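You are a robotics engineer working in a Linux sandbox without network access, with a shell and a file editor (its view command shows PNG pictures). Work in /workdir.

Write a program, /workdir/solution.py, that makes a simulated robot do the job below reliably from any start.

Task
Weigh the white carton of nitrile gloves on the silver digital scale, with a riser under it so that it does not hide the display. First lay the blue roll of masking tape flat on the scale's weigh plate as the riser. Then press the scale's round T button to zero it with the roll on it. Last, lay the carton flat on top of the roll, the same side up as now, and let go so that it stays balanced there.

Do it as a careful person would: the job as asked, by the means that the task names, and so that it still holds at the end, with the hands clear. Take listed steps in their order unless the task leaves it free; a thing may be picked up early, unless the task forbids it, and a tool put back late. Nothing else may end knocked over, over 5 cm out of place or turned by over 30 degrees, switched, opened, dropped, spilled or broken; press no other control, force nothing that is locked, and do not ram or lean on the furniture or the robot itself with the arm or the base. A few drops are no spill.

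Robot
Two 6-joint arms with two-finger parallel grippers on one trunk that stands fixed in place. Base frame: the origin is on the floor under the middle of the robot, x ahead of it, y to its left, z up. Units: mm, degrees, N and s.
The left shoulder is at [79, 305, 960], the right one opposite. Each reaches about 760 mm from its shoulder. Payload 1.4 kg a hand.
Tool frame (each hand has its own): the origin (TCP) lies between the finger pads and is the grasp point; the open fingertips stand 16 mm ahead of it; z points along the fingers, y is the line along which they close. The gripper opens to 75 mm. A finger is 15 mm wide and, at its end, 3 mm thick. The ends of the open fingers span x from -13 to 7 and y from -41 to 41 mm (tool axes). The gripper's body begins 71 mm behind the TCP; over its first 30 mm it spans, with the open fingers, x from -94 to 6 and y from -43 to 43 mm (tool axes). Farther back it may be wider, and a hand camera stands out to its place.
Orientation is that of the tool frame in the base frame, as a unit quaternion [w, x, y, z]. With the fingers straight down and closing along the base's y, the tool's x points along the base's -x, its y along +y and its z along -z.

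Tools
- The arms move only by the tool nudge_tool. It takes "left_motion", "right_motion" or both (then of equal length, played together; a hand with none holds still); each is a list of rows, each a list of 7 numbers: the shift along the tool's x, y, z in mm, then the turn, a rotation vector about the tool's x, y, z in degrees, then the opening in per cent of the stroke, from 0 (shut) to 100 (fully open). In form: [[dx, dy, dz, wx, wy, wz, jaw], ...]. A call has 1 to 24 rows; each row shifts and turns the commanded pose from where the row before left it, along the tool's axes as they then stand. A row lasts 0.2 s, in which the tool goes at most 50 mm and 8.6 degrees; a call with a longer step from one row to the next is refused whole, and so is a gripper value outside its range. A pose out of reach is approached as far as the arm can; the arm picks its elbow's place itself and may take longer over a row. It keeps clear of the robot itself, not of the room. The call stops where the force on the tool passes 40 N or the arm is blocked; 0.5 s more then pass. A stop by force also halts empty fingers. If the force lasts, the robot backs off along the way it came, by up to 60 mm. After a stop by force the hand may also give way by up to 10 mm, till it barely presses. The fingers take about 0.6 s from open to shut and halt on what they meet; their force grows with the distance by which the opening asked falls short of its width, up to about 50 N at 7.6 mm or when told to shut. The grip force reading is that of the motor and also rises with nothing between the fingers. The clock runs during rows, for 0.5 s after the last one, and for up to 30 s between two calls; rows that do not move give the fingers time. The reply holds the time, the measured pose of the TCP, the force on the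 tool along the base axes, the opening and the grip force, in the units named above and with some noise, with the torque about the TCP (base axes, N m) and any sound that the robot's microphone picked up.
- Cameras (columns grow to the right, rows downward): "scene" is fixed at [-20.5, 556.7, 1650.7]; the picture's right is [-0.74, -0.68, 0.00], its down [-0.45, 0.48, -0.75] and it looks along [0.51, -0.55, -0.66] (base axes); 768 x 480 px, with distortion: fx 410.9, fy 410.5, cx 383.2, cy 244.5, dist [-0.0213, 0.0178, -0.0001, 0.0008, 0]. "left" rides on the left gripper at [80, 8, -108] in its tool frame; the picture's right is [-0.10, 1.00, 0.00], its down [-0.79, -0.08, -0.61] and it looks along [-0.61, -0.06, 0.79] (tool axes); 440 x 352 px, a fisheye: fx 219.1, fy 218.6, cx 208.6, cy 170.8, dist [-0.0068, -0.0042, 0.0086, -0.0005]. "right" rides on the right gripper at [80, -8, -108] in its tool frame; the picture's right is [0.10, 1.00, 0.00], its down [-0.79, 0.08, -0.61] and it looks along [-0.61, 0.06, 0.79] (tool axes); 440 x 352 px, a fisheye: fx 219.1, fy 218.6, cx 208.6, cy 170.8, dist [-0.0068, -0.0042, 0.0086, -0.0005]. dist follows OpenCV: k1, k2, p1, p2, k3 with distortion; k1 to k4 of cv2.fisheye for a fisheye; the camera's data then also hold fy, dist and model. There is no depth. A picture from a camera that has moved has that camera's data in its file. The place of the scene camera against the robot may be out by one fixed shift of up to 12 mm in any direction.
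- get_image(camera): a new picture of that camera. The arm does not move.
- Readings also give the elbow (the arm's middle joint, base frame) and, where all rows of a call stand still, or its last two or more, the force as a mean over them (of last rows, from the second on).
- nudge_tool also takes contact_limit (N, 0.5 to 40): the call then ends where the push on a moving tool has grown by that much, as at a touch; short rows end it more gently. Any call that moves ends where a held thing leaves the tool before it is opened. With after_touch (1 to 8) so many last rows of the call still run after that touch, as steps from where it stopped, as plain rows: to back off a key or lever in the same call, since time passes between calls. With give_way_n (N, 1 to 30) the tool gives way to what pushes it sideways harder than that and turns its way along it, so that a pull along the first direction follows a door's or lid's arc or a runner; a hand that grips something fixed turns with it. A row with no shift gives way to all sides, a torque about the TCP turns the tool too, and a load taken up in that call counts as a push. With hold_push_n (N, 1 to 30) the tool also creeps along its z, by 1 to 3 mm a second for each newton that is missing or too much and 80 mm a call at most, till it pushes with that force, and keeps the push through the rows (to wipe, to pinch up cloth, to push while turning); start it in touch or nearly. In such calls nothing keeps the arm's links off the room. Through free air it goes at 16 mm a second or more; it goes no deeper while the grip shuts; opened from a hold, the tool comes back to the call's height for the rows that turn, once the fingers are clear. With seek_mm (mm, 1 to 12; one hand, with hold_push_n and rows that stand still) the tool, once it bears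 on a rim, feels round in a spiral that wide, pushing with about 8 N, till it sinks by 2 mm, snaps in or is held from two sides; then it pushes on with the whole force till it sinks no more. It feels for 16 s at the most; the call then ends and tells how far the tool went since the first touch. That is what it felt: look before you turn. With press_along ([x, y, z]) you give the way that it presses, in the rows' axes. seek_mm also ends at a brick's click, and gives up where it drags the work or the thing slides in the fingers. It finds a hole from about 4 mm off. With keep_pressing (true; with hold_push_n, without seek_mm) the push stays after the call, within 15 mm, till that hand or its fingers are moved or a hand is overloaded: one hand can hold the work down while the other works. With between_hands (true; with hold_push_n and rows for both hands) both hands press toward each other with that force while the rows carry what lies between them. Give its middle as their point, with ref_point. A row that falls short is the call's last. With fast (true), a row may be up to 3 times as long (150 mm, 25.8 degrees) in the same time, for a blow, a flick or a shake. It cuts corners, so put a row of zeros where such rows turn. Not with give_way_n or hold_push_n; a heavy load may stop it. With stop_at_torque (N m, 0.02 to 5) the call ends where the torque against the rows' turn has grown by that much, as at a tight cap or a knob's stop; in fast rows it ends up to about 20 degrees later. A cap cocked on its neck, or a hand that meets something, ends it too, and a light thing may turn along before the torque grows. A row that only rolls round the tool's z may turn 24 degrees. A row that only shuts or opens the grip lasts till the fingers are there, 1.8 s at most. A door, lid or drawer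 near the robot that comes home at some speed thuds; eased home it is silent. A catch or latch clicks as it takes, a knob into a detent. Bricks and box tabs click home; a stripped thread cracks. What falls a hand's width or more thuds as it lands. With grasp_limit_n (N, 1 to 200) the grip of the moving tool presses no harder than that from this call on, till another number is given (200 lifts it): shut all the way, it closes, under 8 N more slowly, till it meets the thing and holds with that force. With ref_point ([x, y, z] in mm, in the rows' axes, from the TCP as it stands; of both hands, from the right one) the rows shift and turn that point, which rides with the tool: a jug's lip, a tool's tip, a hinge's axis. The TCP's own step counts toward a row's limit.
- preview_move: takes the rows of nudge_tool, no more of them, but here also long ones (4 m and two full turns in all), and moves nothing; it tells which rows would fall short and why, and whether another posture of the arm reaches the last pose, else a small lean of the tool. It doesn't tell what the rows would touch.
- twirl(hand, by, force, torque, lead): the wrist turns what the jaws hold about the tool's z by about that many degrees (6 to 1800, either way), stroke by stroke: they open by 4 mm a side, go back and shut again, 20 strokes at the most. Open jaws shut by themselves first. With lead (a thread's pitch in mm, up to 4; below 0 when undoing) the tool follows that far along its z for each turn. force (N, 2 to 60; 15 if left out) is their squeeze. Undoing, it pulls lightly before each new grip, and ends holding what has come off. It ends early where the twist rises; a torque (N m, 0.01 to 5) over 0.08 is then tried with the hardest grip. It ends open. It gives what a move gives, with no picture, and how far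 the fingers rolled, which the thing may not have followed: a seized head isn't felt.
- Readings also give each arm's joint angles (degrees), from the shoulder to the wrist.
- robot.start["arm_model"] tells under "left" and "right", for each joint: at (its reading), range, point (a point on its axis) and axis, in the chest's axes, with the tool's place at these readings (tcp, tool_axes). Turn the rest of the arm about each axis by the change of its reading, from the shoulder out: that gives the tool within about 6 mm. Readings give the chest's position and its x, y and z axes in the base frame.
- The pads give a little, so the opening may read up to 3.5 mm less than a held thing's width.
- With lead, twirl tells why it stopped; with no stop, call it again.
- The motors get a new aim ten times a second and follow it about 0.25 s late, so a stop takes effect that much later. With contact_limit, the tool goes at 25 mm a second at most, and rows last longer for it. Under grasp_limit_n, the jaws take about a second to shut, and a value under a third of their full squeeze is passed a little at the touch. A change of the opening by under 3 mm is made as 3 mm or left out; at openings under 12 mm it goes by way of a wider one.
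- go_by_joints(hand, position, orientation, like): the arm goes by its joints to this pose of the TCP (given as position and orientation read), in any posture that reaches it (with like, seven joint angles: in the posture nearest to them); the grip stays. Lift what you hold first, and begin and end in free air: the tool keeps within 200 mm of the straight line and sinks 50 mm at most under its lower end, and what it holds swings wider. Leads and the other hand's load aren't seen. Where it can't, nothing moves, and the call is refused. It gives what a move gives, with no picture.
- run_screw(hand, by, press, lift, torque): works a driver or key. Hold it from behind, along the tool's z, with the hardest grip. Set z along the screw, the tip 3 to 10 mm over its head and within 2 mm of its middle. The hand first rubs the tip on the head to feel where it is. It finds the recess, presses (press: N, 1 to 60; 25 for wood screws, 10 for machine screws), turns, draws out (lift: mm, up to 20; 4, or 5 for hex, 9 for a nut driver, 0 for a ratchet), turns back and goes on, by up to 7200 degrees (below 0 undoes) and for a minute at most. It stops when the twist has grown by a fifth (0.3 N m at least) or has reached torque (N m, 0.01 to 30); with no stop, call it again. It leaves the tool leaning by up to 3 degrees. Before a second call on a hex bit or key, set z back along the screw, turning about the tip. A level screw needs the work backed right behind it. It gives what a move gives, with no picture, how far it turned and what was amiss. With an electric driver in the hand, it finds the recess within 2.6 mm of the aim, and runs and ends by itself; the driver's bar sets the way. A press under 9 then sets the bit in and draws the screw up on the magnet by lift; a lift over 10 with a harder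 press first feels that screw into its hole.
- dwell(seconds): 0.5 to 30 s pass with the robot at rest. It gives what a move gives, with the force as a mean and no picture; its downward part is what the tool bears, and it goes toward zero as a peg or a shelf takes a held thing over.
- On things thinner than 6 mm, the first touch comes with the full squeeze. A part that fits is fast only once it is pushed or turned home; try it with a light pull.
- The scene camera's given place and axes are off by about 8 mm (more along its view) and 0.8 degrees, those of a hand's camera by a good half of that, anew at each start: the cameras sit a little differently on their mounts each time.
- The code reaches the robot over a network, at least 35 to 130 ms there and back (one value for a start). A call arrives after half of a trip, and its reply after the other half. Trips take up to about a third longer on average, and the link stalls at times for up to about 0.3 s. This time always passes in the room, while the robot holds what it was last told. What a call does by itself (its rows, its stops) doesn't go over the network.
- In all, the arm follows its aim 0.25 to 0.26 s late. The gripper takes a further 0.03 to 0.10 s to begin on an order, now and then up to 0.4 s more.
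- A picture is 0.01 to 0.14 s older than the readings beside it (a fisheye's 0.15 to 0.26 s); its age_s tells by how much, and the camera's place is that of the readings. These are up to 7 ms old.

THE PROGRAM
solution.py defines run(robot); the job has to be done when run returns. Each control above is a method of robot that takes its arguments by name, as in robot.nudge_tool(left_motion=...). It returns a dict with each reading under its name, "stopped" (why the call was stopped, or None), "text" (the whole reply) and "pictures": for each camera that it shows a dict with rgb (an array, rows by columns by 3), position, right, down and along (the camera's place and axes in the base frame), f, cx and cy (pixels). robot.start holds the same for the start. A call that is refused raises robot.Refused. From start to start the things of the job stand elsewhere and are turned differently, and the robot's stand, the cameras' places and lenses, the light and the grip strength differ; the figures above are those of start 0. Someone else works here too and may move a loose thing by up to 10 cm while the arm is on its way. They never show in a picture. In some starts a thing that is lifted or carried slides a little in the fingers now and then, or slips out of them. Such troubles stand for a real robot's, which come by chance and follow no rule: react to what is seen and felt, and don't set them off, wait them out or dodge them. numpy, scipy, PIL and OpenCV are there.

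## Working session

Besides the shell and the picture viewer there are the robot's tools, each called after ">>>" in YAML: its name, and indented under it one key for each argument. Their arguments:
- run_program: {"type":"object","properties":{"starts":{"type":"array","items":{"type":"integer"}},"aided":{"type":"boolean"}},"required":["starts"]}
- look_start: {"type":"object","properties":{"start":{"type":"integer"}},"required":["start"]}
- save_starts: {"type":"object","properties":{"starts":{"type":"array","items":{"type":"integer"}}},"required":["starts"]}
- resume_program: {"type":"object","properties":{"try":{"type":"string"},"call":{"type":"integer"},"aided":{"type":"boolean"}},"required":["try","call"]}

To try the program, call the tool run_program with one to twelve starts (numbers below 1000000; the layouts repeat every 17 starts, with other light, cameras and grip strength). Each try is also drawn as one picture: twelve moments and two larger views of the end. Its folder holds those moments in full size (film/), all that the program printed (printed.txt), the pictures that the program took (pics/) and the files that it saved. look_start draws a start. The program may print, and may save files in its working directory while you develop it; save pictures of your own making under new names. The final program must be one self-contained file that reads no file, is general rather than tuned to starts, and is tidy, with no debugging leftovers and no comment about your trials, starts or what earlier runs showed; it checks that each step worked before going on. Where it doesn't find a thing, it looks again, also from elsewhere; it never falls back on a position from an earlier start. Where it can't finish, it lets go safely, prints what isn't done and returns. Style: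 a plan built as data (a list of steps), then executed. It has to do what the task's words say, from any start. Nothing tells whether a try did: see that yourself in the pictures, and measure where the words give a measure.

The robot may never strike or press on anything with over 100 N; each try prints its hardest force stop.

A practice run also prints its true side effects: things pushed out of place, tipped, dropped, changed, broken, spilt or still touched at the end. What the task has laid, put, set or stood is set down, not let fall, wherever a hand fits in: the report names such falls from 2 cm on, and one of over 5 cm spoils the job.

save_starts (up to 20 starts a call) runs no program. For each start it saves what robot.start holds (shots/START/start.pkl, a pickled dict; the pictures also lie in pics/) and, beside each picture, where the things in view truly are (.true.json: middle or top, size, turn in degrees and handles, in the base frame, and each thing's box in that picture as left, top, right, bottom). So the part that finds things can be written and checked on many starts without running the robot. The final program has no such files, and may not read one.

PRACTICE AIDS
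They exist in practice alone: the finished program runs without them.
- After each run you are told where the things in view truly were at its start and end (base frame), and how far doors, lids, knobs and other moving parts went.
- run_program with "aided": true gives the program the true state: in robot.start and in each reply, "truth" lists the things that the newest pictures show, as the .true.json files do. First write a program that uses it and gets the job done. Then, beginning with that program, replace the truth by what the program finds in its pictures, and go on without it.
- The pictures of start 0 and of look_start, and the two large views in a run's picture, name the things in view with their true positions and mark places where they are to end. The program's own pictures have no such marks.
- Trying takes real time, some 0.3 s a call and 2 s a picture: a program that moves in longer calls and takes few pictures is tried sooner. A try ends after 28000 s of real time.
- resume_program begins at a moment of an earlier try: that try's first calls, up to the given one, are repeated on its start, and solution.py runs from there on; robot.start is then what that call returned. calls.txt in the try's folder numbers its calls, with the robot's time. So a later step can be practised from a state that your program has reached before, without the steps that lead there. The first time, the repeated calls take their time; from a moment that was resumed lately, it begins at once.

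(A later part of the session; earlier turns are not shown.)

```bash
cd /workdir/dev; wc -l p*.py; cat p0_head.py p1_geom.py p2_view.py
```

```text
    4 p0_head.py
  146 p1_geom.py
  210 p2_view.py
   41 p3_roll.py
   89 p4_scale.py
  128 p5_carton.py
  230 p6_arm.py
  301 p7_plan.py
  622 p8_job.py
   18 pt.py
 1789 total
"""Weigh the glove carton: roll of tape onto the scale, press T, carton onto the roll.

Units are mm, degrees and N. Poses are in the robot's base frame unless named otherwise.
"""
import math
from dataclasses import dataclass, replace
from itertools import product
from typing import Callable

import cv2
import numpy as np
from scipy import ndimage
from scipy.spatial.transform import Rotation

UP = np.array([0.0, 0.0, 1.0])


# ---------------------------------------------------------------- geometry

def vec(*values):
    return np.array(values, float)


def unit(v):
    return v / np.linalg.norm(v, axis=-1, keepdims=True)


def rot(rotvec):
    """Rotation matrix of a rotation vector in degrees."""
    return cv2.Rodrigues(np.radians(np.asarray(rotvec, float)))[0]


def rotvec(matrix):
    return np.degrees(Rotation.from_matrix(matrix).as_rotvec())


def rot_z(angle):
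    return rot([0, 0, angle])


def heading(v):
    return math.degrees(math.atan2(v[1], v[0]))


def wrap(angle, period=360):
    return (angle + period / 2) % period - period / 2


def angle_about(axis, a, b):
    """Turn about the axis that takes direction a towards direction b."""
    a, b = a - axis * (a @ axis), b - axis * (b @ axis)
    return math.degrees(math.atan2(axis @ np.cross(a, b), a @ b))


def turn_between(a, b):
    """Smallest rotation that takes unit vector a to unit vector b."""
    axis = np.cross(a, b)
    sine = np.linalg.norm(axis)
    return rot(axis / max(sine, 1e-9) * math.degrees(math.atan2(sine, a @ b)))


def flat_distance(a, b):
    return math.hypot(a[0] - b[0], a[1] - b[1])


@dataclass
class Pose:
    p: np.ndarray
    R: np.ndarray

    def __matmul__(self, other):
        return Pose(self.p + self.R @ other.p, self.R @ other.R)

    def __call__(self, points):
        return np.asarray(points, float) @ self.R.T + self.p

    def inv(self):
        return Pose(-self.R.T @ self.p, self.R.T)

    def shifted(self, shift):
        return Pose(self.p + shift, self.R)

    def turned(self, turn, pivot):
        return Pose(pivot + turn @ (self.p - pivot), turn @ self.R)

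    @property
    def yaw(self):
        return heading(self.R[:, 0])


def level(position, yaw=0.0):
    return Pose(np.array(position, float), rot_z(yaw))


def at_level(pose, height):
    return level([*pose.p[:2], height], pose.yaw)


def attitude(azimuth, tilt, roll=0.0):
    """Tool axes with the fingers tilted from straight down towards the azimuth."""
    return rot_z(azimuth) @ rot([0, -tilt, 0]) @ np.diag([-1.0, 1.0, -1.0]) @ rot_z(roll)


class Kinematics:
    """One arm: a turning base, three joints that pitch in one plane, wrist yaw and wrist roll."""

    JOINTS = [0, 1, 3, 4, 5, 6]

    def __init__(self, start, hand):
        model = start["arm_model"][hand]
        chest = Pose(vec(*start["chest position"]), np.array(start["chest axes"], float).T)
        self.rest = vec(*model["at"])[self.JOINTS]
        self.range = np.array(model["range"], float)[self.JOINTS]
        self.points = chest(model["point"])[self.JOINTS]
        self.axes = unit(np.array(model["axis"], float)[self.JOINTS] @ chest.R.T)
        self.tool = chest @ Pose(vec(*model["tcp"]), rot(rotvec(np.array(model["tool_axes"], float).T)))
        self.base = self.points[0]
        wrist = self.points[5] + self.axes[5] * ((self.points[4] - self.points[5]) @ self.axes[5])
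        self.wrist = self.tool.inv()(wrist)
        self.ahead = np.cross(self.axes[1], UP)
        # In the arm's plane a point is the complex number reach + i * height.
        chain = [complex((p - self.base) @ self.ahead, p[2]) for p in (*self.points[1:4], wrist)]
        self.shoulder, self.links = chain[0], np.diff(chain)

    def forward(self, joints):
        pose = level([0, 0, 0])
        for point, axis, angle in zip(self.points, self.axes, joints - self.rest):
            turn = rot(axis * angle)
            pose = pose @ Pose(point - turn @ point, turn)
        return pose @ self.tool

    def inverse(self, pose, offsets=0.0):
        """Joint angles, and the slack: degrees from their readings to a limit, or mm to full stretch."""
        wrist = pose(self.wrist)
        ahead = unit((wrist - self.base) * [1, 1, 0])
        last = complex(pose.R[:, 2] @ ahead, pose.R[2, 2])
        upper, fore, short = np.abs(self.links)
        span = complex((wrist - self.base) @ ahead, wrist[2]) - short * last / max(abs(last), 1e-9) - self.shoulder
        lift = math.acos(np.clip((upper ** 2 + abs(span) ** 2 - fore ** 2) / (2 * upper * abs(span)), -1, 1))
        first = upper * np.exp(1j * (np.angle(span) + lift))
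        pitch = -np.angle(np.array([first, span - first, last]) / self.links, deg=True)
        change = [angle_about(self.axes[0], self.ahead, ahead), *wrap(np.diff(pitch, prepend=0))]
        left = (rot(self.axes[0] * change[0]) @ rot(self.axes[1] * pitch[2])).T @ pose.R @ self.tool.R.T
        change.append(angle_about(self.axes[4], self.axes[5], left @ self.axes[5]))
        left = rot(self.axes[4] * change[4]).T @ left
        change.append(angle_about(self.axes[5], self.axes[4], left @ self.axes[4]))
        joints = self.rest + change
        joints[5] = wrap(joints[5])
        room = np.minimum(joints - offsets - self.range[:, 0], self.range[:, 1] - joints + offsets)
        return joints, min(room.min(), upper + fore - abs(span))


# ---------------------------------------------------------------- the things and the gripper

BENCH = 940.0

# The roll's frame lies in the middle of its lower face.
ROLL_RADIUS, ROLL_BLUE_FROM, ROLL_WALL, ROLL_HEIGHT = 56.0, 41.0, 47.0, 25.0

# The scale's frame lies in the middle of its weigh plate, with x away from the display.
PLATE = BENCH + 18
SCALE_MIDDLE, SCALE_HALF, SCALE_CORNER = vec(-18, 0, 0), vec(110, 85), 18.0
DISPLAY, DISPLAY_HALF = vec(-104, 0, 0), vec(12.5, 29)
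BUTTON, BUTTON_RADIUS = vec(-104, -55, 2), 9.0

# The carton's frame lies in its middle, with x away from the printed side that faces the robot.
CARTON_HALF = vec(61, 107.5, 33)
BIN_HALF = vec(117.5, 75, 62.5)
CARTON_ON_BIN = BENCH + 2 * BIN_HALF[2] + CARTON_HALF[2]

WEIGHTS = {"roll": 1.0, "carton": 4.2}

# A finger in the tool frame, y counted outward from its pad.
FINGER_BACK = np.array([[7, 3, 16], [7, 6.3, -6], [7, 16, -32], [7, 24.5, -52], [7, 24.5, -65]])
FINGER_PAD = np.array([[-4, 0, 15], [-22, 0, -9], [-35, 0, -30], [-44, 0, -46], [-52, 0, -60]], float)
FINGER_FLANK = np.array([[-13, 3, 16], [-24, 6.3, -6], [-48, 16, -32], [-80, 24.5, -52], [-94, 24.5, -65]])
STROKE = 75.0


def polyline(corners, spacing):
    corners = np.asarray(corners, float)
    run = np.r_[0, np.cumsum(np.linalg.norm(np.diff(corners, axis=0), axis=1))]
    at = np.linspace(0, run[-1], max(2, round(run[-1] / spacing) + 1))
    return np.column_stack([np.interp(at, run, axis) for axis in corners.T])


def arc(centre, radius, first=0.0, last=355.0, count=60):
    angles = np.radians(np.linspace(first, last, count))
    return centre + radius * np.column_stack([np.cos(angles), np.sin(angles), 0 * angles])


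def finger(points, side, opening):
    return (points + [0, opening / 2, 0]) * [1, side, 1]


# ---------------------------------------------------------------- pictures

def camera_pose(picture):
    axes = np.array([picture["right"], picture["down"], picture["along"]], float).T
    return Pose(vec(*picture["position"]), rot(rotvec(axes)))


class View:
    """A picture, the place it was taken from, and which of its pixels show the room."""

    def __init__(self, picture, pose, doubt=(25.0, 1.0)):
        self.pose, self.doubt = pose, doubt
        self.focal, self.centre = vec(picture["f"], picture["fy"]), vec(picture["cx"], picture["cy"])
        self.dist, self.fisheye = picture["dist"], picture["model"] == "fisheye"
        red, green, blue = cv2.split(np.asarray(picture["rgb"], np.float32))
        self.red = red
        self.light = np.log((red + green + blue) / 3 + 12)
        self.blue = (blue - red) / (blue + red + 30)
        self.green = (2 * green - red - blue) / (2 * green + red + blue + 60)
        self.clear = np.zeros_like(red)
        self.clear[1:-1, 1:-1] = 1
        if self.fisheye:
            rows, columns = np.indices(red.shape)
            self.clear[np.hypot(columns - self.centre[0], rows - self.centre[1]) > 240] = 0

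    def project(self, points):
        x, y, z = np.moveaxis(self.pose.inv()(points), -1, 0)
        off = np.hypot(x, y) + 1e-9
        angle = np.minimum(np.arctan2(off, z), 1.4 if self.fisheye else 1.1)
        if self.fisheye:
            radius = angle * np.polyval([*self.dist[::-1], 1], angle ** 2)
            return np.stack([x, y], -1) * (radius / off)[..., None] * self.focal + self.centre
        k1, k2, p1, p2, k3 = self.dist
        x, y, square = x * np.tan(angle) / off, y * np.tan(angle) / off, np.tan(angle) ** 2
        gain = np.polyval([k3, k2, k1, 1], square) + 2 * (p1 * y + p2 * x)
        return np.stack([x * gain + p2 * square, y * gain + p1 * square], -1) * self.focal + self.centre

    def hide(self, points, margin=5):
        """Leave out what lies behind the convex body with these corners."""
        hull = cv2.convexHull(np.round(self.project(points)).astype(np.int32))
        cv2.fillConvexPoly(self.clear, hull, 0)
        cv2.polylines(self.clear, [hull], True, 0, 2 * margin)

    def sample(self, image, points):
        """The image's values at points in space, and whether the points are in sight."""
        pixels = self.project(points)
        return pick(image, pixels), pick(self.clear, pixels) > 0.99

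    def rectify(self, image, frame, half, cell):
        """A square-on picture of the frame's xy plane, x along its columns and y along its rows."""
        x, y = grid(half, cell)
        values, seen = self.sample(image, frame(np.stack([x, y, 0 * x], -1)))
        return halved(values), np.float32(halved(seen) > 0.99)

    def span(self, point, size):
        """How many pixels a thing of this size covers at that point."""
        return size * self.focal[0] / np.linalg.norm(point - self.pose.p)

    def at_height(self, point, height):
        """Where the line of sight to the point passes this height."""
        return self.pose.p + (point - self.pose.p) * (height - self.pose.p[2]) / (point[2] - self.pose.p[2])

    def height_doubt(self, point):
        return math.hypot(self.doubt[0], math.radians(self.doubt[1]) * flat_distance(point, self.pose.p))


def grid(half, cell):
    """Sample points, two by two to a cell, of a rectangle about the origin."""
    return np.meshgrid(*((np.arange(-2 * n, 2 * n + 2) - 0.5) * cell / 2 for n in np.round(vec(*half) / cell)))


def halved(image):
    return cv2.resize(np.float32(image), None, fx=0.5, fy=0.5, interpolation=cv2.INTER_AREA)


def pick(image, pixels):
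    grid = np.float32(pixels).reshape(-1, pixels.shape[-2], 2)
    return cv2.remap(image, grid, None, cv2.INTER_LINEAR).reshape(pixels.shape[:-1])


def blur(image, sigma, weight=None):
    if weight is None:
        return cv2.GaussianBlur(image, (0, 0), sigma)
    return blur(image * weight, sigma) / (blur(weight, sigma) + 1e-6)


def peaks(score, frame, cell, count, apart):
    """The places of the highest local maxima of a rectified picture, with their scores."""
    tops = np.argwhere((score == ndimage.maximum_filter(score, 2 * round(apart / cell) + 1)) & (score > 0))
    tops = sorted(tops, key=lambda top: -score[tuple(top)])[:count]
    middle = (np.array(score.shape) - 1) / 2
    return [(frame([*((top - middle) * cell)[::-1], 0]), float(score[tuple(top)])) for top in tops]


@dataclass
class Sighting:
    pose: Pose
    covariance: np.ndarray
    quality: float


@dataclass
class Edge:
    """A line on a thing. Across it one of the images changes by about 1: upward to its left, if `signed`."""
    images: list
    points: np.ndarray
    signed: bool = True


def twisted(pose, twist):
    return Pose(pose.p + twist[:3], rot(twist[3:]) @ pose.R)


def jacobian(function, at, step=0.2):
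    """The function's value and its slopes."""
    slopes = [(function(at + e) - function(at - e)) / (2 * step) for e in step * np.eye(len(at))]
    return function(at), np.column_stack(slopes)


def trace(view, pose, edge, reach):
    """Search across a projected edge: normals, the places found, and their weights."""
    pixels = view.project(pose(edge.points))
    along = unit(np.gradient(pixels, axis=0) + 1e-9)
    normals = np.column_stack([along[:, 1], -along[:, 0]])
    offsets = np.arange(-reach - 1, reach + 1.01, 0.25)
    across = pixels[:, None] + offsets[:, None] * normals[:, None]
    profiles = ndimage.gaussian_filter([pick(image, across) for image in edge.images], (0, 0.7, 1.5), mode="nearest")
    rises = profiles[..., 8:] - profiles[..., :-8]
    rise = rises.max(axis=0) if edge.signed else np.linalg.norm(rises, axis=0)
    offsets = offsets[4:-4]
    best = np.argmax(rise * np.exp(-0.5 * (offsets / (1.2 * reach)) ** 2), axis=1)
    around = np.abs(offsets - offsets[best, None]) <= 1
    strength = np.max(rise * around, axis=1)
    crest = around * np.maximum(rise - 0.7 * strength[:, None], 0) + 1e-9 * around
    found = pixels + normals * (crest @ offsets / crest.sum(axis=1))[:, None]
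    seen = (pick(view.clear, found[:, None] + normals[:, None] * [[-2], [0], [2]]) > 0.99).all(axis=1)
    return normals, found, np.clip(strength, 0, 1) ** 2 * seen, seen


def fit_edges(view, guess, doubt, edges_at, reaches):
    """Move a thing's pose, within `doubt` (three shifts, three turns), till its edges meet the picture's."""
    twist, prior = np.zeros(6), np.diag(1 / np.square(doubt))
    for reach in reaches:
        pose = twisted(guess, twist)
        edges = edges_at(view, pose)
        points = np.vstack([edge.points for edge in edges])
        normals, found, weights, seen = map(np.concatenate, zip(*(trace(view, pose, e, reach) for e in edges)))
        for _ in range(4):
            miss, slope = jacobian(
                lambda t: np.sum((view.project(twisted(guess, t)(points)) - found) * normals, axis=1), twist)
            trust = weights / (1 + (miss / (0.35 * reach)) ** 2)
            weighted = slope.T * trust / (0.5 * reach) ** 2
            information = weighted @ slope + prior
            twist = twist - np.linalg.solve(information, weighted @ miss + prior @ twist)
    quality = np.sum(weights * (np.abs(miss) < 1)) / max(seen.sum(), 0.45 * len(seen))
    return Sighting(twisted(guess, twist), np.linalg.inv(information), float(quality))


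def level_doubt(view, point, turn):
    shift = 2 * view.height_doubt(point) + 30
    return vec(shift, shift, view.height_doubt(point), view.doubt[1], view.doubt[1], turn)


def narrowing(first, last=2.0):
    return [*np.geomspace(max(first, last), last, 4), last]
```

```bash
cd /workdir/dev; cat p7_plan.py
```

```text
# ---------------------------------------------------------------- choosing grips and ways

ROLL_JAW = 48.0
TIP = vec(7, 0, 16)

# Balls (x, y, z, radius) that stand for the gripper's body, camera and wrist, with some air around them.
BODY = np.array([*([x, y, z, 4] for x in np.linspace(6, -94, 9) for y in (-43, 0, 43) for z in (-71, -86, -101)),
                 [80, 0, -108, 25], [40, 0, -125, 18], *([-44, 0, z, 42] for z in (-125, -155, -185))])
FINGER = np.vstack([polyline(line, 10) for line in (FINGER_BACK, FINGER_BACK * [1, 0, 1], FINGER_PAD, FINGER_FLANK,
                                                    [FINGER_BACK[3], FINGER_FLANK[3]])])

# The middle and the half size of the box around each thing, in its own frame.
BOXES = {"roll": (ROLL_HEIGHT / 2 * UP, vec(ROLL_RADIUS, ROLL_RADIUS, ROLL_HEIGHT / 2)),
         "scale": (SCALE_MIDDLE - 9 * UP, vec(*SCALE_HALF, 9)),
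         "carton": (0 * UP, CARTON_HALF),
         "bin": (0 * UP, BIN_HALF)}
TOPS = {"bin": BENCH + 2 * BIN_HALF[2], "roll": PLATE + ROLL_HEIGHT, "scale": PLATE}


def box_gap(points, pose, half):
    outside = np.abs(pose.inv()(points)) - half
    return np.linalg.norm(np.maximum(outside, 0), axis=1) + np.minimum(outside.max(axis=1), 0)


def box_corners(half):
    return np.array(list(product((-1, 1), repeat=3))) * half


def cheapest(options, works):
    """The (cost, option) of least cost that works; (inf, None) if there is none."""
    return next((pair for pair in sorted(options, key=lambda pair: pair[0]) if works(pair[1])), (math.inf, None))


def outward(arm, point):
    return unit((point - arm.kinematics.base) * [1, 1, 0])


def backed_off(arm, pose, back, up):
    return pose.shifted(up * UP - back * outward(arm, pose.p))


def resting(arm, azimuth=None):
    """The hand drawn in and held high: out to its own side, or facing the azimuth."""
    azimuth = 22 * arm.side if azimuth is None else azimuth
    place = arm.kinematics.base * [1, 1, 0] + rot_z(azimuth) @ [260, 0, BENCH + 190]
    return Pose(place, attitude(azimuth, 35))


def parked(arm):
    """Where an idle hand waits: low enough to leave the fixed camera's sight free."""
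    return resting(arm).shifted(-100 * UP)


@dataclass
class Scene:
    """Where the things were last seen, and the bin in the scale's frame from a single picture of both."""
    roll: Pose = None
    scale: Pose = None
    carton: Pose = None
    bin: Pose = None
    bin_by_scale: Pose = None

    def at_scale(self):
        """The scene for planning at the scale: things at their known heights, and the bin placed from the scale."""
        scene = Scene(at_level(self.roll, PLATE), at_level(self.scale, PLATE), bin=self.bin)
        if self.bin_by_scale and flat_distance(scene.scale(self.bin_by_scale.p), self.bin.p) < 65:
            scene.bin = scene.scale @ self.bin_by_scale
        return scene

    def gap(self, hand, opening, ignore=None):
        """The least room between the hand and the bench or the things on it."""
        fingers = np.vstack([finger(FINGER, side, opening) for side in (-1, 1)])
        points, radii = hand(np.vstack([BODY[:, :3], fingers])), np.r_[BODY[:, 3], np.zeros(len(fingers))]
        gaps = [points[:, 2] - BENCH]
        for name, (middle, half) in BOXES.items():
            if name != ignore and getattr(self, name):
                gaps.append(box_gap(points, getattr(self, name) @ level(middle), half))
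        return (np.min(gaps, axis=0) - radii).min()

    def allows(self, arm, poses, opening, slack, gap, ignore=None):
        return all(arm.slack(pose) >= slack and self.gap(pose, opening, ignore) >= gap for pose in poses)

    def under(self, point, ignore):
        """The height of what a thing at this point would lie on."""
        for name, top in TOPS.items():
            pose, (middle, half) = getattr(self, name), BOXES[name]
            if name != ignore and pose and np.all(np.abs(pose.inv()(point) - middle)[:2] < half[:2]):
                return top
        return BENCH


def overlooking(scene, arm, point, nearest=120):
    """A pose from which the hand's camera looks down on the point and what lies in front of it."""
    def hand(option):
        back, up = option
        return backed_off(arm, Pose(point, attitude(heading(outward(arm, point)), 30)), back, up)

    options = [(back + 2 * up, (back, up)) for back in range(nearest, 400, 30) for up in (135, 175, 215)]
    option = cheapest(options, lambda o: scene.allows(arm, [hand(o)], STROKE, 8, 35))[1]
    return hand(option) if option else resting(arm, heading(outward(arm, point)))


def roll_grip(side, tilt, lean=0.0):
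    """The hand in the roll's frame: one finger in the hole, one outside, both pointing along the wall."""
    height = 21 + 0.4 * ROLL_JAW * math.sin(math.radians(lean))
    return Pose(vec(0, side * ROLL_WALL, height), rot([-side * lean, 0, 0]) @ attitude(0, tilt))


def over_roll(arm, grip):
    return backed_off(arm, grip, 22, 42)


@dataclass
class RollTake:
    side: int
    tilt: float
    yaw: float
    lean: float

    def hand(self, roll):
        axes = turn_between(UP, roll.R[:, 2]) @ rot_z(self.yaw)
        return Pose(roll.p, axes) @ roll_grip(self.side, self.tilt, self.lean)

    def works(self, scene, arm, roll, slack):
        hand = self.hand(roll)
        return scene.allows(arm, [hand, over_roll(arm, hand)], ROLL_JAW, slack, 0, "roll")


def plan_roll_take(scene, arm, roll, side, tilt):
    ahead = heading(outward(arm, roll.p))
    options = [(abs(swing) / 25 + lean / 2, RollTake(side, tilt, ahead + swing, lean))
               for swing in range(-60, 61, 10) for lean in (0, 8, 16, 24)]
    return cheapest(options, lambda take: take.works(scene, arm, roll, 5))


def plan_roll_release(scene, arm, place, held, slack):
    """The hand's pose that sets the held roll down at the place; at full stretch it tips or falls short a little."""
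    out = outward(arm, place)

    def hand(option):
        swing, tip, short = option
        roll = level(place - short * out, heading(out) + swing)
        return roll.turned(rot(np.cross(out, UP) * tip), roll.p - ROLL_RADIUS * out) @ held.inv()

    options = [(abs(swing) / 25 + tip / 3 + short / 2, (swing, tip, short))
               for swing in range(-60, 61, 10) for tip in (0, 4, 8, 12) for short in (0, 7)]
    cost, option = cheapest(options, lambda o: scene.allows(
        arm, [hand(o), over_roll(arm, hand(o))], ROLL_JAW, slack, -5, "roll"))
    return cost, option and hand(option)


def plan_roll_carry(scene, arm, roll, place):
    """The cheapest way for one arm to take the roll such that it can also set it down at the place."""
    best = (math.inf, None)
    if max(flat_distance(point, arm.kinematics.base) for point in (roll.p, place)) > 740:
        return best
    for tilt, side in product((35, 40, 30, 45, 22, 49), (arm.side, -arm.side)):
        cost = abs(tilt - 35) / 10 + max(0, tilt - 45) / 4
        if cost < best[0]:
            taking, take = plan_roll_take(scene, arm, roll, side, tilt)
            if cost + taking < best[0]:
                cost += taking + plan_roll_release(scene, arm, place, roll_grip(side, tilt).inv(), 5)[0]
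                best = min(best, (cost, take), key=lambda pair: pair[0])
    return best


def plan_roll_move(scene, arms):
    """Which arm moves the roll next and where to, in the scale's frame: the plate, or a stop for the other arm."""
    options = [(plan_roll_carry(scene, arm, scene.roll, scene.scale.p)[0], arm, 0 * UP) for arm in arms]
    if min(option[0] for option in options) > 7:
        for (first, second), side in product((arms, arms[::-1]), (1, -1)):
            stop = vec(-70, side * (SCALE_HALF[1] + ROLL_RADIUS + 25), BENCH - PLATE)
            place = scene.scale(stop)
            if box_gap(place[None], scene.bin, BIN_HALF)[0] > 2 * ROLL_RADIUS:
                options.append((5 + plan_roll_carry(scene, first, scene.roll, place)[0]
                                + plan_roll_carry(scene, second, level(place), scene.scale.p)[0], first, stop))
    cost, arm, target = min(options, key=lambda option: option[0])
    if math.isinf(cost):
        raise Trouble("the roll or the plate is out of reach")
    return arm, target


def on_button(scale, axes):
    """The hand with the lowest corner of its shut fingers on the button."""
    return Pose(scale(BUTTON + UP) - axes @ TIP, axes)


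def over_button(arm, press):
    return backed_off(arm, press, 50, 70)


def plan_press(scene, arms):
    """The arm and the tool axes for pressing the button, rather with reach to spare."""
    options = []
    for (rank, arm), tilt, swing in product(enumerate(arms), range(15, 46, 5), range(-30, 31, 15)):
        azimuth = heading(outward(arm, scene.scale(BUTTON))) + swing
        press = on_button(scene.scale, attitude(azimuth, tilt))
        options.append((abs(tilt - 25) / 10 + abs(azimuth - scene.scale.yaw) / 40 + abs(swing) / 30 + 1.5 * rank
                        + max(0, 5 - arm.slack(backed_off(arm, press, -15, 28))) / 3, (arm, press)))

    def works(option):
        arm, press = option
        return (scene.allows(arm, [press], 0, 8, 0) and scene.allows(arm, [press.shifted(15 * UP)], 0, 8, 15)
                and scene.allows(arm, [over_button(arm, press)], 0, 5, 25))

    option = cheapest(options, works)[1]
    if not option:
        raise Trouble("the button is out of reach")
    return option[0], option[1].R


def carton_grip(end, swing, depth, bite):
    """The hand in the carton's frame, jaws over and under the left (1) or right (-1) end that overhangs the bin."""
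    axes = attitude(-end * swing, 90, -end * 90)
    return Pose(vec(depth - CARTON_HALF[0], end * (CARTON_HALF[1] - bite), 0) - axes @ TIP, axes)


def beside_carton(carton, grip, room):
    """The hand drawn off the carton's end, with this much room at the fingertips."""
    away = unit(vec(0, np.sign(grip.p[1]), 0) - grip.R[:, 2])
    return carton @ grip.shifted(away * (CARTON_HALF[1] + room - abs(grip(TIP)[1])) / abs(away[1]))


def facing_carton(carton, grip, room):
    """The hand in line with its place beside the carton, but this far in front of the printed side."""
    hand = carton.inv() @ beside_carton(carton, grip, 12)
    return carton @ hand.shifted(vec(-CARTON_HALF[0] - room - hand(TIP)[0], 0, 0))


def on_roll(scene, turn):
    return level(scene.roll.p + (ROLL_HEIGHT + CARTON_HALF[2]) * UP, scene.scale.yaw + turn)


def carried(scene, carton, grip):
    """The carton raised to pass over the bin; higher if the lower finger has to cross the bin too."""
    crossing = grip.p[1] * scene.bin.inv()(scene.scale.p)[1] < 0
    return at_level(carton, CARTON_ON_BIN + (60 if crossing else 38))


def plan_carton_release(scene, arm, grip, spare):
    """How far to turn the carton from square so that the hand can lay it on the roll and get away.

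    `spare` is asked both of the joints and of the room beside the bin.
    """
    scene = scene.at_scale()

    def works(turn):
        carton = on_roll(scene, turn)
        hand, inward = carton @ grip, carton.R[:, 1] * -np.sign(grip.p[1])
        poses = [hand, beside_carton(carton, grip, 15), carried(scene, carton, grip) @ grip]
        return (Scene(bin=scene.bin).allows(arm, poses, STROKE, spare, spare)
                and min(scene.gap(pose, STROKE, "carton") for pose in (*poses, hand.shifted(5 * inward))) > 0)

    return cheapest([(abs(turn) / 5, turn) for turn in range(-30, 31, 5)], works)


def squared(scene):
    return at_level(scene.bin, CARTON_ON_BIN)


@dataclass
class CartonTake:
    """A grip on the carton, to carry it to the roll or else just to set it square on the bin for a better grip."""
    arm: Arm
    grip: Pose
    squaring: bool

    def reaches(self, scene, spare):
        arm, grip = self.arm, self.grip
        poses = [scene.carton @ grip, beside_carton(scene.carton, grip, 12), facing_carton(scene.carton, grip, 90)]
        return (arm.slack(*poses, carried(scene, scene.carton, grip) @ grip) > spare
                and scene.gap(poses[0], STROKE, "carton") > min(spare, 8)
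                and all(scene.gap(pose, STROKE) > 2 for pose in poses))

    def cost(self, scene, spare):
        if not self.reaches(scene, spare):
            return math.inf
        if self.squaring:
            return 0 if self.reaches(replace(scene, carton=squared(scene)), spare) else math.inf
        return plan_carton_release(scene, self.arm, self.grip, spare)[0]


def plan_carton(scene, arms, failures):
    """The best take, or None: rather by the first arm, and rather not by a hand and end that have failed."""
    options = []
    askew = flat_distance(scene.carton.p, scene.bin.p) > 10 or abs(scene.carton.yaw - scene.bin.yaw) > 6
    for (rank, arm), end, squaring in product(enumerate(arms), (1, -1), {False, askew}):
        for swing, depth, bite in product(range(0, 46, 5), (75, 65, 55, 45, 35), (24, 19)):
            grip = carton_grip(end, swing, depth, bite)
            lift = carried(scene, scene.carton, grip).p[2] - CARTON_ON_BIN
            options.append((abs(swing - 20) / 15 + (75 - depth) / 15 + (24 - bite) / 3 + lift / 10 + 7 * squaring
                            + rank + 3 * failures.count((arm, end)), CartonTake(arm, grip, squaring)))
    best = (math.inf, None)
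    for spare in (12, 7):
        for cost, take in sorted(options, key=lambda option: option[0]):
            cost += 12 - spare
            if cost < best[0]:
                best = min(best, (cost + take.cost(scene, spare), take), key=lambda option: option[0])
    return best[1]
```

```bash
cd /workdir/dev; cat p8_job.py | head -420
```

```text
# ---------------------------------------------------------------- the job

THINGS = ("scale", "roll", "carton")
ROLL_OUTLINE = np.vstack([arc(height * UP, ROLL_RADIUS, 0, 345, 24) for height in (0, ROLL_HEIGHT)])
SCALE_FRONT = np.vstack([arc(BUTTON, 16, 0, 345, 24), *DISPLAY_SIDES, SCALE_SIDES[0]])
CARTON_HEIGHTS = [CARTON_ON_BIN, *(floor + CARTON_HALF[2] for floor in (PLATE + ROLL_HEIGHT, BENCH, PLATE))]
ZERO_WIDTH = (20, 38)  # "0 g" is this wide on the display; three digits are wider


def slant(pose):
    return math.degrees(math.acos(min(1.0, pose.R[2, 2])))


def levelled(pose, about):
    """The pose made level by a turn about this point of the thing."""
    return pose.turned(turn_between(pose.R[:, 2], UP), pose(about))


def has_moved(before, after):
    return flat_distance(before.p, after.p) > 20 or abs(wrap(after.yaw - before.yaw)) > 5


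@dataclass
class Load:
    """A thing in the fingers: how it lies there, the least opening that holds it, and how it was taken."""
    name: str
    held: Pose
    thickness: float
    first_held: Pose
    first_joints: np.ndarray


class Job:
    def __init__(self, robot):
        self.robot = robot
        readings = dict(robot.start)
        self.arms = [Arm(robot, hand, readings) for hand in ("left", "right")]
        self.scene = Scene()
        self.load, self.carton_grip, self.plate_seen_by = None, None, None
        self.carton_at_first, self.carton_shift = None, level([0, 0, 0])
        self.vain_presses, self.tried_grips, self.roll_leeway = 0, [], 30
        self.done = set()

    # Getting about

    def travel(self, arm, goal, within=None):
        """Move an empty hand through free air; it draws in first where the direct way passes too near a thing."""
        start, chain = arm.pose, arm.kinematics
        tucks = [resting(arm, heading(outward(arm, pose.p))) for pose in (start, goal)]

        def room(via):
            joints = [chain.inverse(pose)[0] for pose in (start, *via, goal)]
            return min(self.scene.gap(chain.forward(a + share * (b - a)), arm.jaw)
                       for a, b in zip(joints, joints[1:]) for share in np.linspace(0, 1, 15))

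        enough = min(35, self.scene.gap(start, arm.jaw), self.scene.gap(goal, arm.jaw)) - 5
        for pose in max(([], tucks[:1], tucks[1:], tucks), key=lambda via: min(room(via), enough)):
            arm.move(pose, straight=False)
        arm.move(goal, straight=False, within=within)

    def rest(self, arm):
        if np.linalg.norm(arm.pose.p - parked(arm).p) > 40:
            self.travel(arm, parked(arm))

    def use(self, arm):
        """Make this the working arm, with the other one out of its way."""
        self.arm = arm
        for other in self.arms:
            if other is not arm:
                self.rest(other)

    def by_preference(self):
        return sorted(self.arms, key=lambda arm: arm is not self.arm)

    def vantage(self, view, points, stands):
        """Of these poses for the working hand, the one in which most of the points would be in sight."""
        now = self.arm.pose
        return max(stands, key=lambda stand: view.sample(view.light, (now @ stand.inv())(points))[1].mean().round(1))

    # Seeing

    def see_roll(self, view, arm, expected=None, half=(140, 140)):
        found = find_roll(view, self.scene.roll.p if expected is None else expected, half)
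        TRACE("found", "roll", found)
        if not found:
            return False
        height = min(PLATE, self.scene.under(found.pose.p, "roll"))
        if arm and slant(found.pose) > 4 + 2 * view.doubt[1]:
            self.scene.roll = found.pose
        else:
            self.scene.roll = level(arm.learn(view, found, height).p if arm else [*found.pose.p[:2], height])
        return True

    def see_scale(self, view, arm, expected=None, half=(120, 120)):
        found = find_scale(view, expected or self.scene.scale, half)
        TRACE("found", "scale", found)
        if found:
            self.scene.scale = levelled(arm.learn(view, found, PLATE), BUTTON) if arm else at_level(found.pose, PLATE)
        return bool(found)

    def see_carton(self, view, arm, near=False):
        """Find the printed side about where the carton was; `near` if that was a moment ago."""
        was = self.scene.carton
        if near:
            found = find_carton(view, SIDE, was, (25, 15), depths=(0, -10, 10))
        else:
            found = find_carton(view, SIDE, was, (90, 60), depths=range(-60, 61, 15), rolls=(0, -4, 4))
        return self.note_carton(found, view, arm)

    def sweep_for_carton(self, view, arm):
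        """Look for the carton all over the picture: for its side from a hand, else for its top."""
        for height in CARTON_HEIGHTS[:3]:
            guess = level(WORK_AREA + height * UP)
            if arm:
                found = find_carton(view, SIDE, guess, (WORK_HALF[1], 40), range(-150, 151, 25), (0, -20, 20))
            else:
                found = find_carton(view, TOP, guess, WORK_HALF[::-1], yaws=range(-48, 49, 6))
            if self.note_carton(found, view, arm):
                return True
        return False

    def note_carton(self, found, view, arm):
        """Note where the carton is; if it lies level on something known, the arm learns from that.

        The bin stands square under the carton's first place, and the fixed camera shows any shift from there.
        """
        TRACE("found", "carton", found)
        if not found:
            return False
        height = min(CARTON_HEIGHTS, key=lambda h: abs(h - found.pose.p[2]))
        if not arm:
            carton = level(view.at_height(found.pose.p, height), found.pose.yaw)
            self.carton_at_first = self.carton_at_first or carton
            self.carton_shift = self.carton_at_first.inv() @ carton
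            TRACE("shift", self.carton_shift.p, self.carton_shift.yaw)
        elif slant(found.pose) < 4 + 2 * view.doubt[1]:
            carton = levelled(arm.learn(view, found, height), SIDE.frame.p)
        else:
            carton = found.pose
        self.scene.carton = carton
        if height == CARTON_ON_BIN or not self.scene.bin:
            self.scene.bin = at_level(carton, BENCH + BIN_HALF[2]) @ self.carton_shift.inv()
        return True

    def scene_view(self):
        picture = self.robot.get_image(camera="scene")["pictures"]["scene"]
        return View(picture, camera_pose(picture), (15, 0.8))

    def views(self, fixed):
        """Pictures of the whole bench: from the fixed camera if asked, then from both hands in several places."""
        if fixed:
            yield self.scene_view(), None
        for azimuth in (0, -25, 20, -45):
            for arm in self.arms:
                self.use(arm)
                self.travel(arm, resting(arm, azimuth * arm.side).shifted(40 * UP))
                yield arm.look(), arm

    def not_in(self, view, arm, names):
        """Look all over this picture for these things; returns those that it does not show."""
        finders = {"scale": lambda: self.see_scale(view, arm, level(WORK_AREA + PLATE * UP), WORK_HALF),
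                   "roll": lambda: self.see_roll(view, arm, WORK_AREA + (BENCH + 9) * UP, WORK_HALF),
                   "carton": lambda: self.sweep_for_carton(view, arm)}
        return [name for name in names if not finders[name]()]

    def search(self, *names, fixed=True):
        for view, arm in self.views(fixed):
            names = self.not_in(view, arm, names)
            if not names:
                return
        raise Trouble(f"cannot find the {' or the '.join(names)}")

    def inspect(self, name):
        """Look down on the scale or the roll from nearby, else all over the bench; returns the near picture."""
        arm, see = self.arm, self.see_scale if name == "scale" else self.see_roll
        for failures, nearest in enumerate((120, 170, 140)):
            if failures:
                self.search(name, fixed=failures == 1)
                self.use(arm)
            self.travel(arm, overlooking(self.scene, arm, getattr(self.scene, name).p, nearest))
            view = arm.look()
            if see(view, arm):
                return view
            if name == "scale" and self.see_roll(view, arm) and self.display_is_covered():
                break
        return None

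    def display_is_covered(self):
        return flat_distance(self.scene.roll.p, self.scene.scale(DISPLAY)) < ROLL_RADIUS + DISPLAY_HALF[1]

    def inspect_plate(self):
        """Find the scale and the roll, in one picture if that can be; returns the scale's picture, if any."""
        view, self.plate_seen_by = self.inspect("scale"), self.arm
        if not (view and self.see_roll(view, self.arm)):
            self.inspect("roll")
        TRACE("offset", self.scene.scale.inv()(self.scene.roll.p))
        return view

    # Holding

    def grasp(self, name, held, middle, thickness):
        self.arm.grip(0)
        self.arm.load_at = held(middle)
        self.load = Load(name, held, thickness, held, self.arm.joints)
        self.check_grip()

    def check_grip(self):
        if self.arm.opening < self.load.thickness:
            raise Trouble(f"the {self.load.name} is not in the fingers")

    def look_in_hand(self):
        """Measure how the held thing lies in the fingers; returns the picture with that thing left out."""
        self.check_grip()
        view, hand, load = self.arm.look(), self.arm.pose, self.load
        if load.name == "roll":
            outline = ROLL_OUTLINE
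            found = fit_roll(view, hand @ load.held, vec(6, 6, 6, 7, 7, 0.1))
            found = found if found.quality > 0.5 else None
        else:
            outline = box_corners(CARTON_HALF)
            found = find_carton(view, SIDE, hand @ load.held, (25, 20), depths=(0, -12, 12), rolls=(0, -6, 6))
        TRACE("held", self, found)
        if found:
            load.held = hand.inv() @ found.pose
        view.hide((hand @ load.held)(outline))
        return view

    def bring(self, pose, **how):
        """Move the held thing to this pose."""
        self.arm.move(pose @ self.load.held.inv(), **how)
        self.check_grip()

    def set_down(self, pose):
        """Lower the held thing a little past where it should touch, ease off, let go and draw away."""
        arm, load = self.arm, self.load
        arm.move(pose.shifted(-3 * UP) @ load.held.inv(), step=6, touching=True, weight=0)
        if arm.opening >= load.thickness and (arm.pose @ load.held).p[2] > pose.p[2] + 15:
            raise Trouble(f"the {load.name} did not get down")
        self.release()

    def release(self):
        arm, load = self.arm, self.load
        arm.relax()
        hand, self.load = arm.pose, None
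        thing, (middle, half) = hand @ load.held, BOXES[load.name]
        height = self.scene.under(thing.p, load.name) + half[2] - middle[2]
        setattr(self.scene, load.name, at_level(thing, height))
        arm.grip(ROLL_JAW if load.name == "roll" else STROKE)
        self.withdraw(hand)

    def withdraw(self, hand):
        """Draw the open fingers from this pose off the carton's end, or else up and back."""
        arm, grip, self.carton_grip = self.arm, self.carton_grip, None
        if grip:
            arm.move(beside_carton(hand @ grip.inv(), grip, 14), step=8, touching=True)
            arm.move(facing_carton(hand @ grip.inv(), grip, 70), touching=True)
        else:
            arm.move(over_roll(arm, hand), step=15, touching=True)

    def put_down(self, place):
        """Carry the held thing over whatever is in the way, and set it down at this place."""
        load = self.load
        now = self.arm.pose @ load.held
        clear = carried(self.scene, now, self.carton_grip).p[2] if self.carton_grip else PLATE + 25
        for pose, height, within in ((now, clear, 10), (place, clear, 5), (place, place.p[2] + 10, 4)):
            self.bring(at_level(pose, height), step=50, within=within, weight=WEIGHTS[load.name])
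        self.set_down(place)

    def let_go(self):
        """After trouble: put what is still held back where it was, and get the hand into free air."""
        arm, load = self.arm, self.load
        arm.take_in(self.robot.dwell(seconds=0.6))
        if load and arm.opening >= load.thickness:
            self.put_down(arm.kinematics.forward(load.first_joints + arm.offsets) @ load.first_held)
        elif load:
            self.release()
        else:
            arm.relax()
            if self.carton_grip or self.scene.gap(arm.pose, arm.opening) < 15:
                self.withdraw(arm.pose)

    # Getting ready

    def survey(self):
        """Take in what the fixed camera shows while the hands are still out of its way."""
        self.not_in(self.scene_view(), None, THINGS)
        if self.scene.scale and self.scene.bin:
            self.scene.bin_by_scale = self.scene.scale.inv() @ self.scene.bin

    def raise_hands(self):
        for arm in self.arms:
            if arm.pose.p[2] < BENCH + 60:
                arm.move(Pose(vec(*arm.pose.p[:2], BENCH + 70), arm.pose.R))
            for azimuth in (None, 0):
                arm.move(resting(arm, azimuth), straight=False)
                if arm.find_camera():
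                    break

    def hands_are_up(self):
        return all(arm.pose.p[2] > BENCH + 100 for arm in self.arms)

    def find_things(self):
        missing = [name for name in THINGS if not getattr(self.scene, name)]
        if missing:
            self.search(*missing)

    def things_are_found(self):
        return all(getattr(self.scene, name) for name in THINGS)

    # The roll

    def lay_roll(self):
        self.use(min(self.arms, key=lambda arm: flat_distance(arm.kinematics.base, self.scene.roll.p)))
        self.inspect("roll")
        self.inspect("scale")
        for _ in range(2):
            arm, target = plan_roll_move(self.scene, self.arms)
            self.use(arm)
            self.take_roll(target)
            self.carry_roll(target)
            if not target.any():
                break

    def take_roll(self, target):
        arm, scene, take = self.arm, self.scene, None
        arm.grip(ROLL_JAW)
        for looks in range(10):
            if not (take and take.works(scene, arm, scene.roll, 2)):
                take = plan_roll_carry(scene, arm, scene.roll, scene.scale(target))[1]
                TRACE("take", take)
            if not take:
                raise Trouble(f"the {arm.hand} hand cannot reach the roll")
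            grip = take.hand(scene.roll)
            if looks > 2 and np.linalg.norm(over_roll(arm, grip).p - arm.pose.p) < 5:
                break
            self.travel(arm, over_roll(arm, grip) if looks else backed_off(arm, grip, 80, 100), 3 if looks else None)
            if not self.see_roll(arm.look(), arm):
                raise Trouble("the roll is not where it was")
        else:
            raise Trouble("the hand did not get over the roll")
        arm.move(grip, step=12, within=4)
        if self.see_roll(arm.look(), arm) and np.linalg.norm(take.hand(scene.roll).p - arm.pose.p) > 10:
            raise Trouble("the fingers did not get astride the roll")
        self.grasp("roll", roll_grip(take.side, take.tilt).inv(), ROLL_HEIGHT / 2 * UP, 8)
        arm.move(over_roll(arm, grip), step=15, weight=WEIGHTS["roll"])

    def carry_roll(self, target):
        arm, scene = self.arm, self.scene

        def release():
            hand = plan_roll_release(scene, arm, scene.scale(target), self.load.held, 2)[1]
            if not hand:
                raise Trouble(f"the {arm.hand} hand cannot bring the roll there")
            return hand

        view = self.look_in_hand()
        for height in (28, 45, 70) if not target.any() else ():
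            hand = release().shifted(height * UP)
            stands = [hand.shifted(scene.scale.R @ [-back, aside, 0])
                      for back in (40, 70, 100, 130) for aside in (0, -40, 40)]
            stands = [stand for stand in stands if scene.allows(arm, [stand], 20, 4, 15, "roll")]
            arm.move(self.vantage(view, scene.scale(SCALE_FRONT), stands or [over_roll(arm, hand)]), step=25)
            view = self.look_in_hand()
            if self.see_scale(view, arm):
                break
        arm.move(backed_off(arm, release(), 8, 20 + PLATE - scene.scale(target)[2]), step=25)
        self.look_in_hand()
        hand = release()
        arm.move(backed_off(arm, hand, 3, 10), step=15, within=3)
        self.set_down(hand @ self.load.held)

    def roll_is_on_plate(self):
        self.inspect_plate()
        return self.roll_lies_within(15)

    def roll_lies_within(self, limit):
        return flat_distance(self.scene.roll.p, self.scene.scale.p) < limit and slant(self.scene.roll) < 1

    def insist_on_roll(self, limit):
        """Go back in the plan if the roll no longer lies this near the middle of the plate."""
        if not self.roll_lies_within(limit):
            self.done -= {Job.lay_roll, Job.press_button}
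            raise Trouble("the roll has shifted")

    # The button

    def watch_button(self, half):
        """Find the scale from here and return the picture; failing that, see whether the roll has shifted."""
        view = self.arm.look()
        if self.see_scale(view, self.arm, half=half):
            return view
        if self.see_roll(view, self.arm):
            self.insist_on_roll(25)
        return None

    def press_button(self):
        scene = self.scene
        arm, axes = plan_press(scene, self.by_preference())
        self.use(arm)
        arm.grip(0)
        self.travel(arm, over_button(arm, on_button(scene.scale, axes)))
        if not self.watch_button((120, 120)):
            self.inspect_plate()
            self.insist_on_roll(20)
            self.travel(arm, over_button(arm, on_button(scene.scale, axes)))
        for height in (28, 14):
            arm.move(on_button(scene.scale, axes).shifted(height * UP), step=20, within=2)
            self.watch_button((25, 25))
        press = on_button(scene.scale, axes)
        arm.move(press.shifted(9 * UP), step=8, within=2)
        self.vain_presses, arm.heard = self.vain_presses + 1, ""
        arm.move(press.shifted(-(8 + 4 * self.vain_presses) * UP), step=5, touching=True)
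        TRACE("snap", arm)
        arm.move(press.shifted(25 * UP), step=15)
        arm.move(over_button(arm, press))

    def display_shows_zero(self):
```

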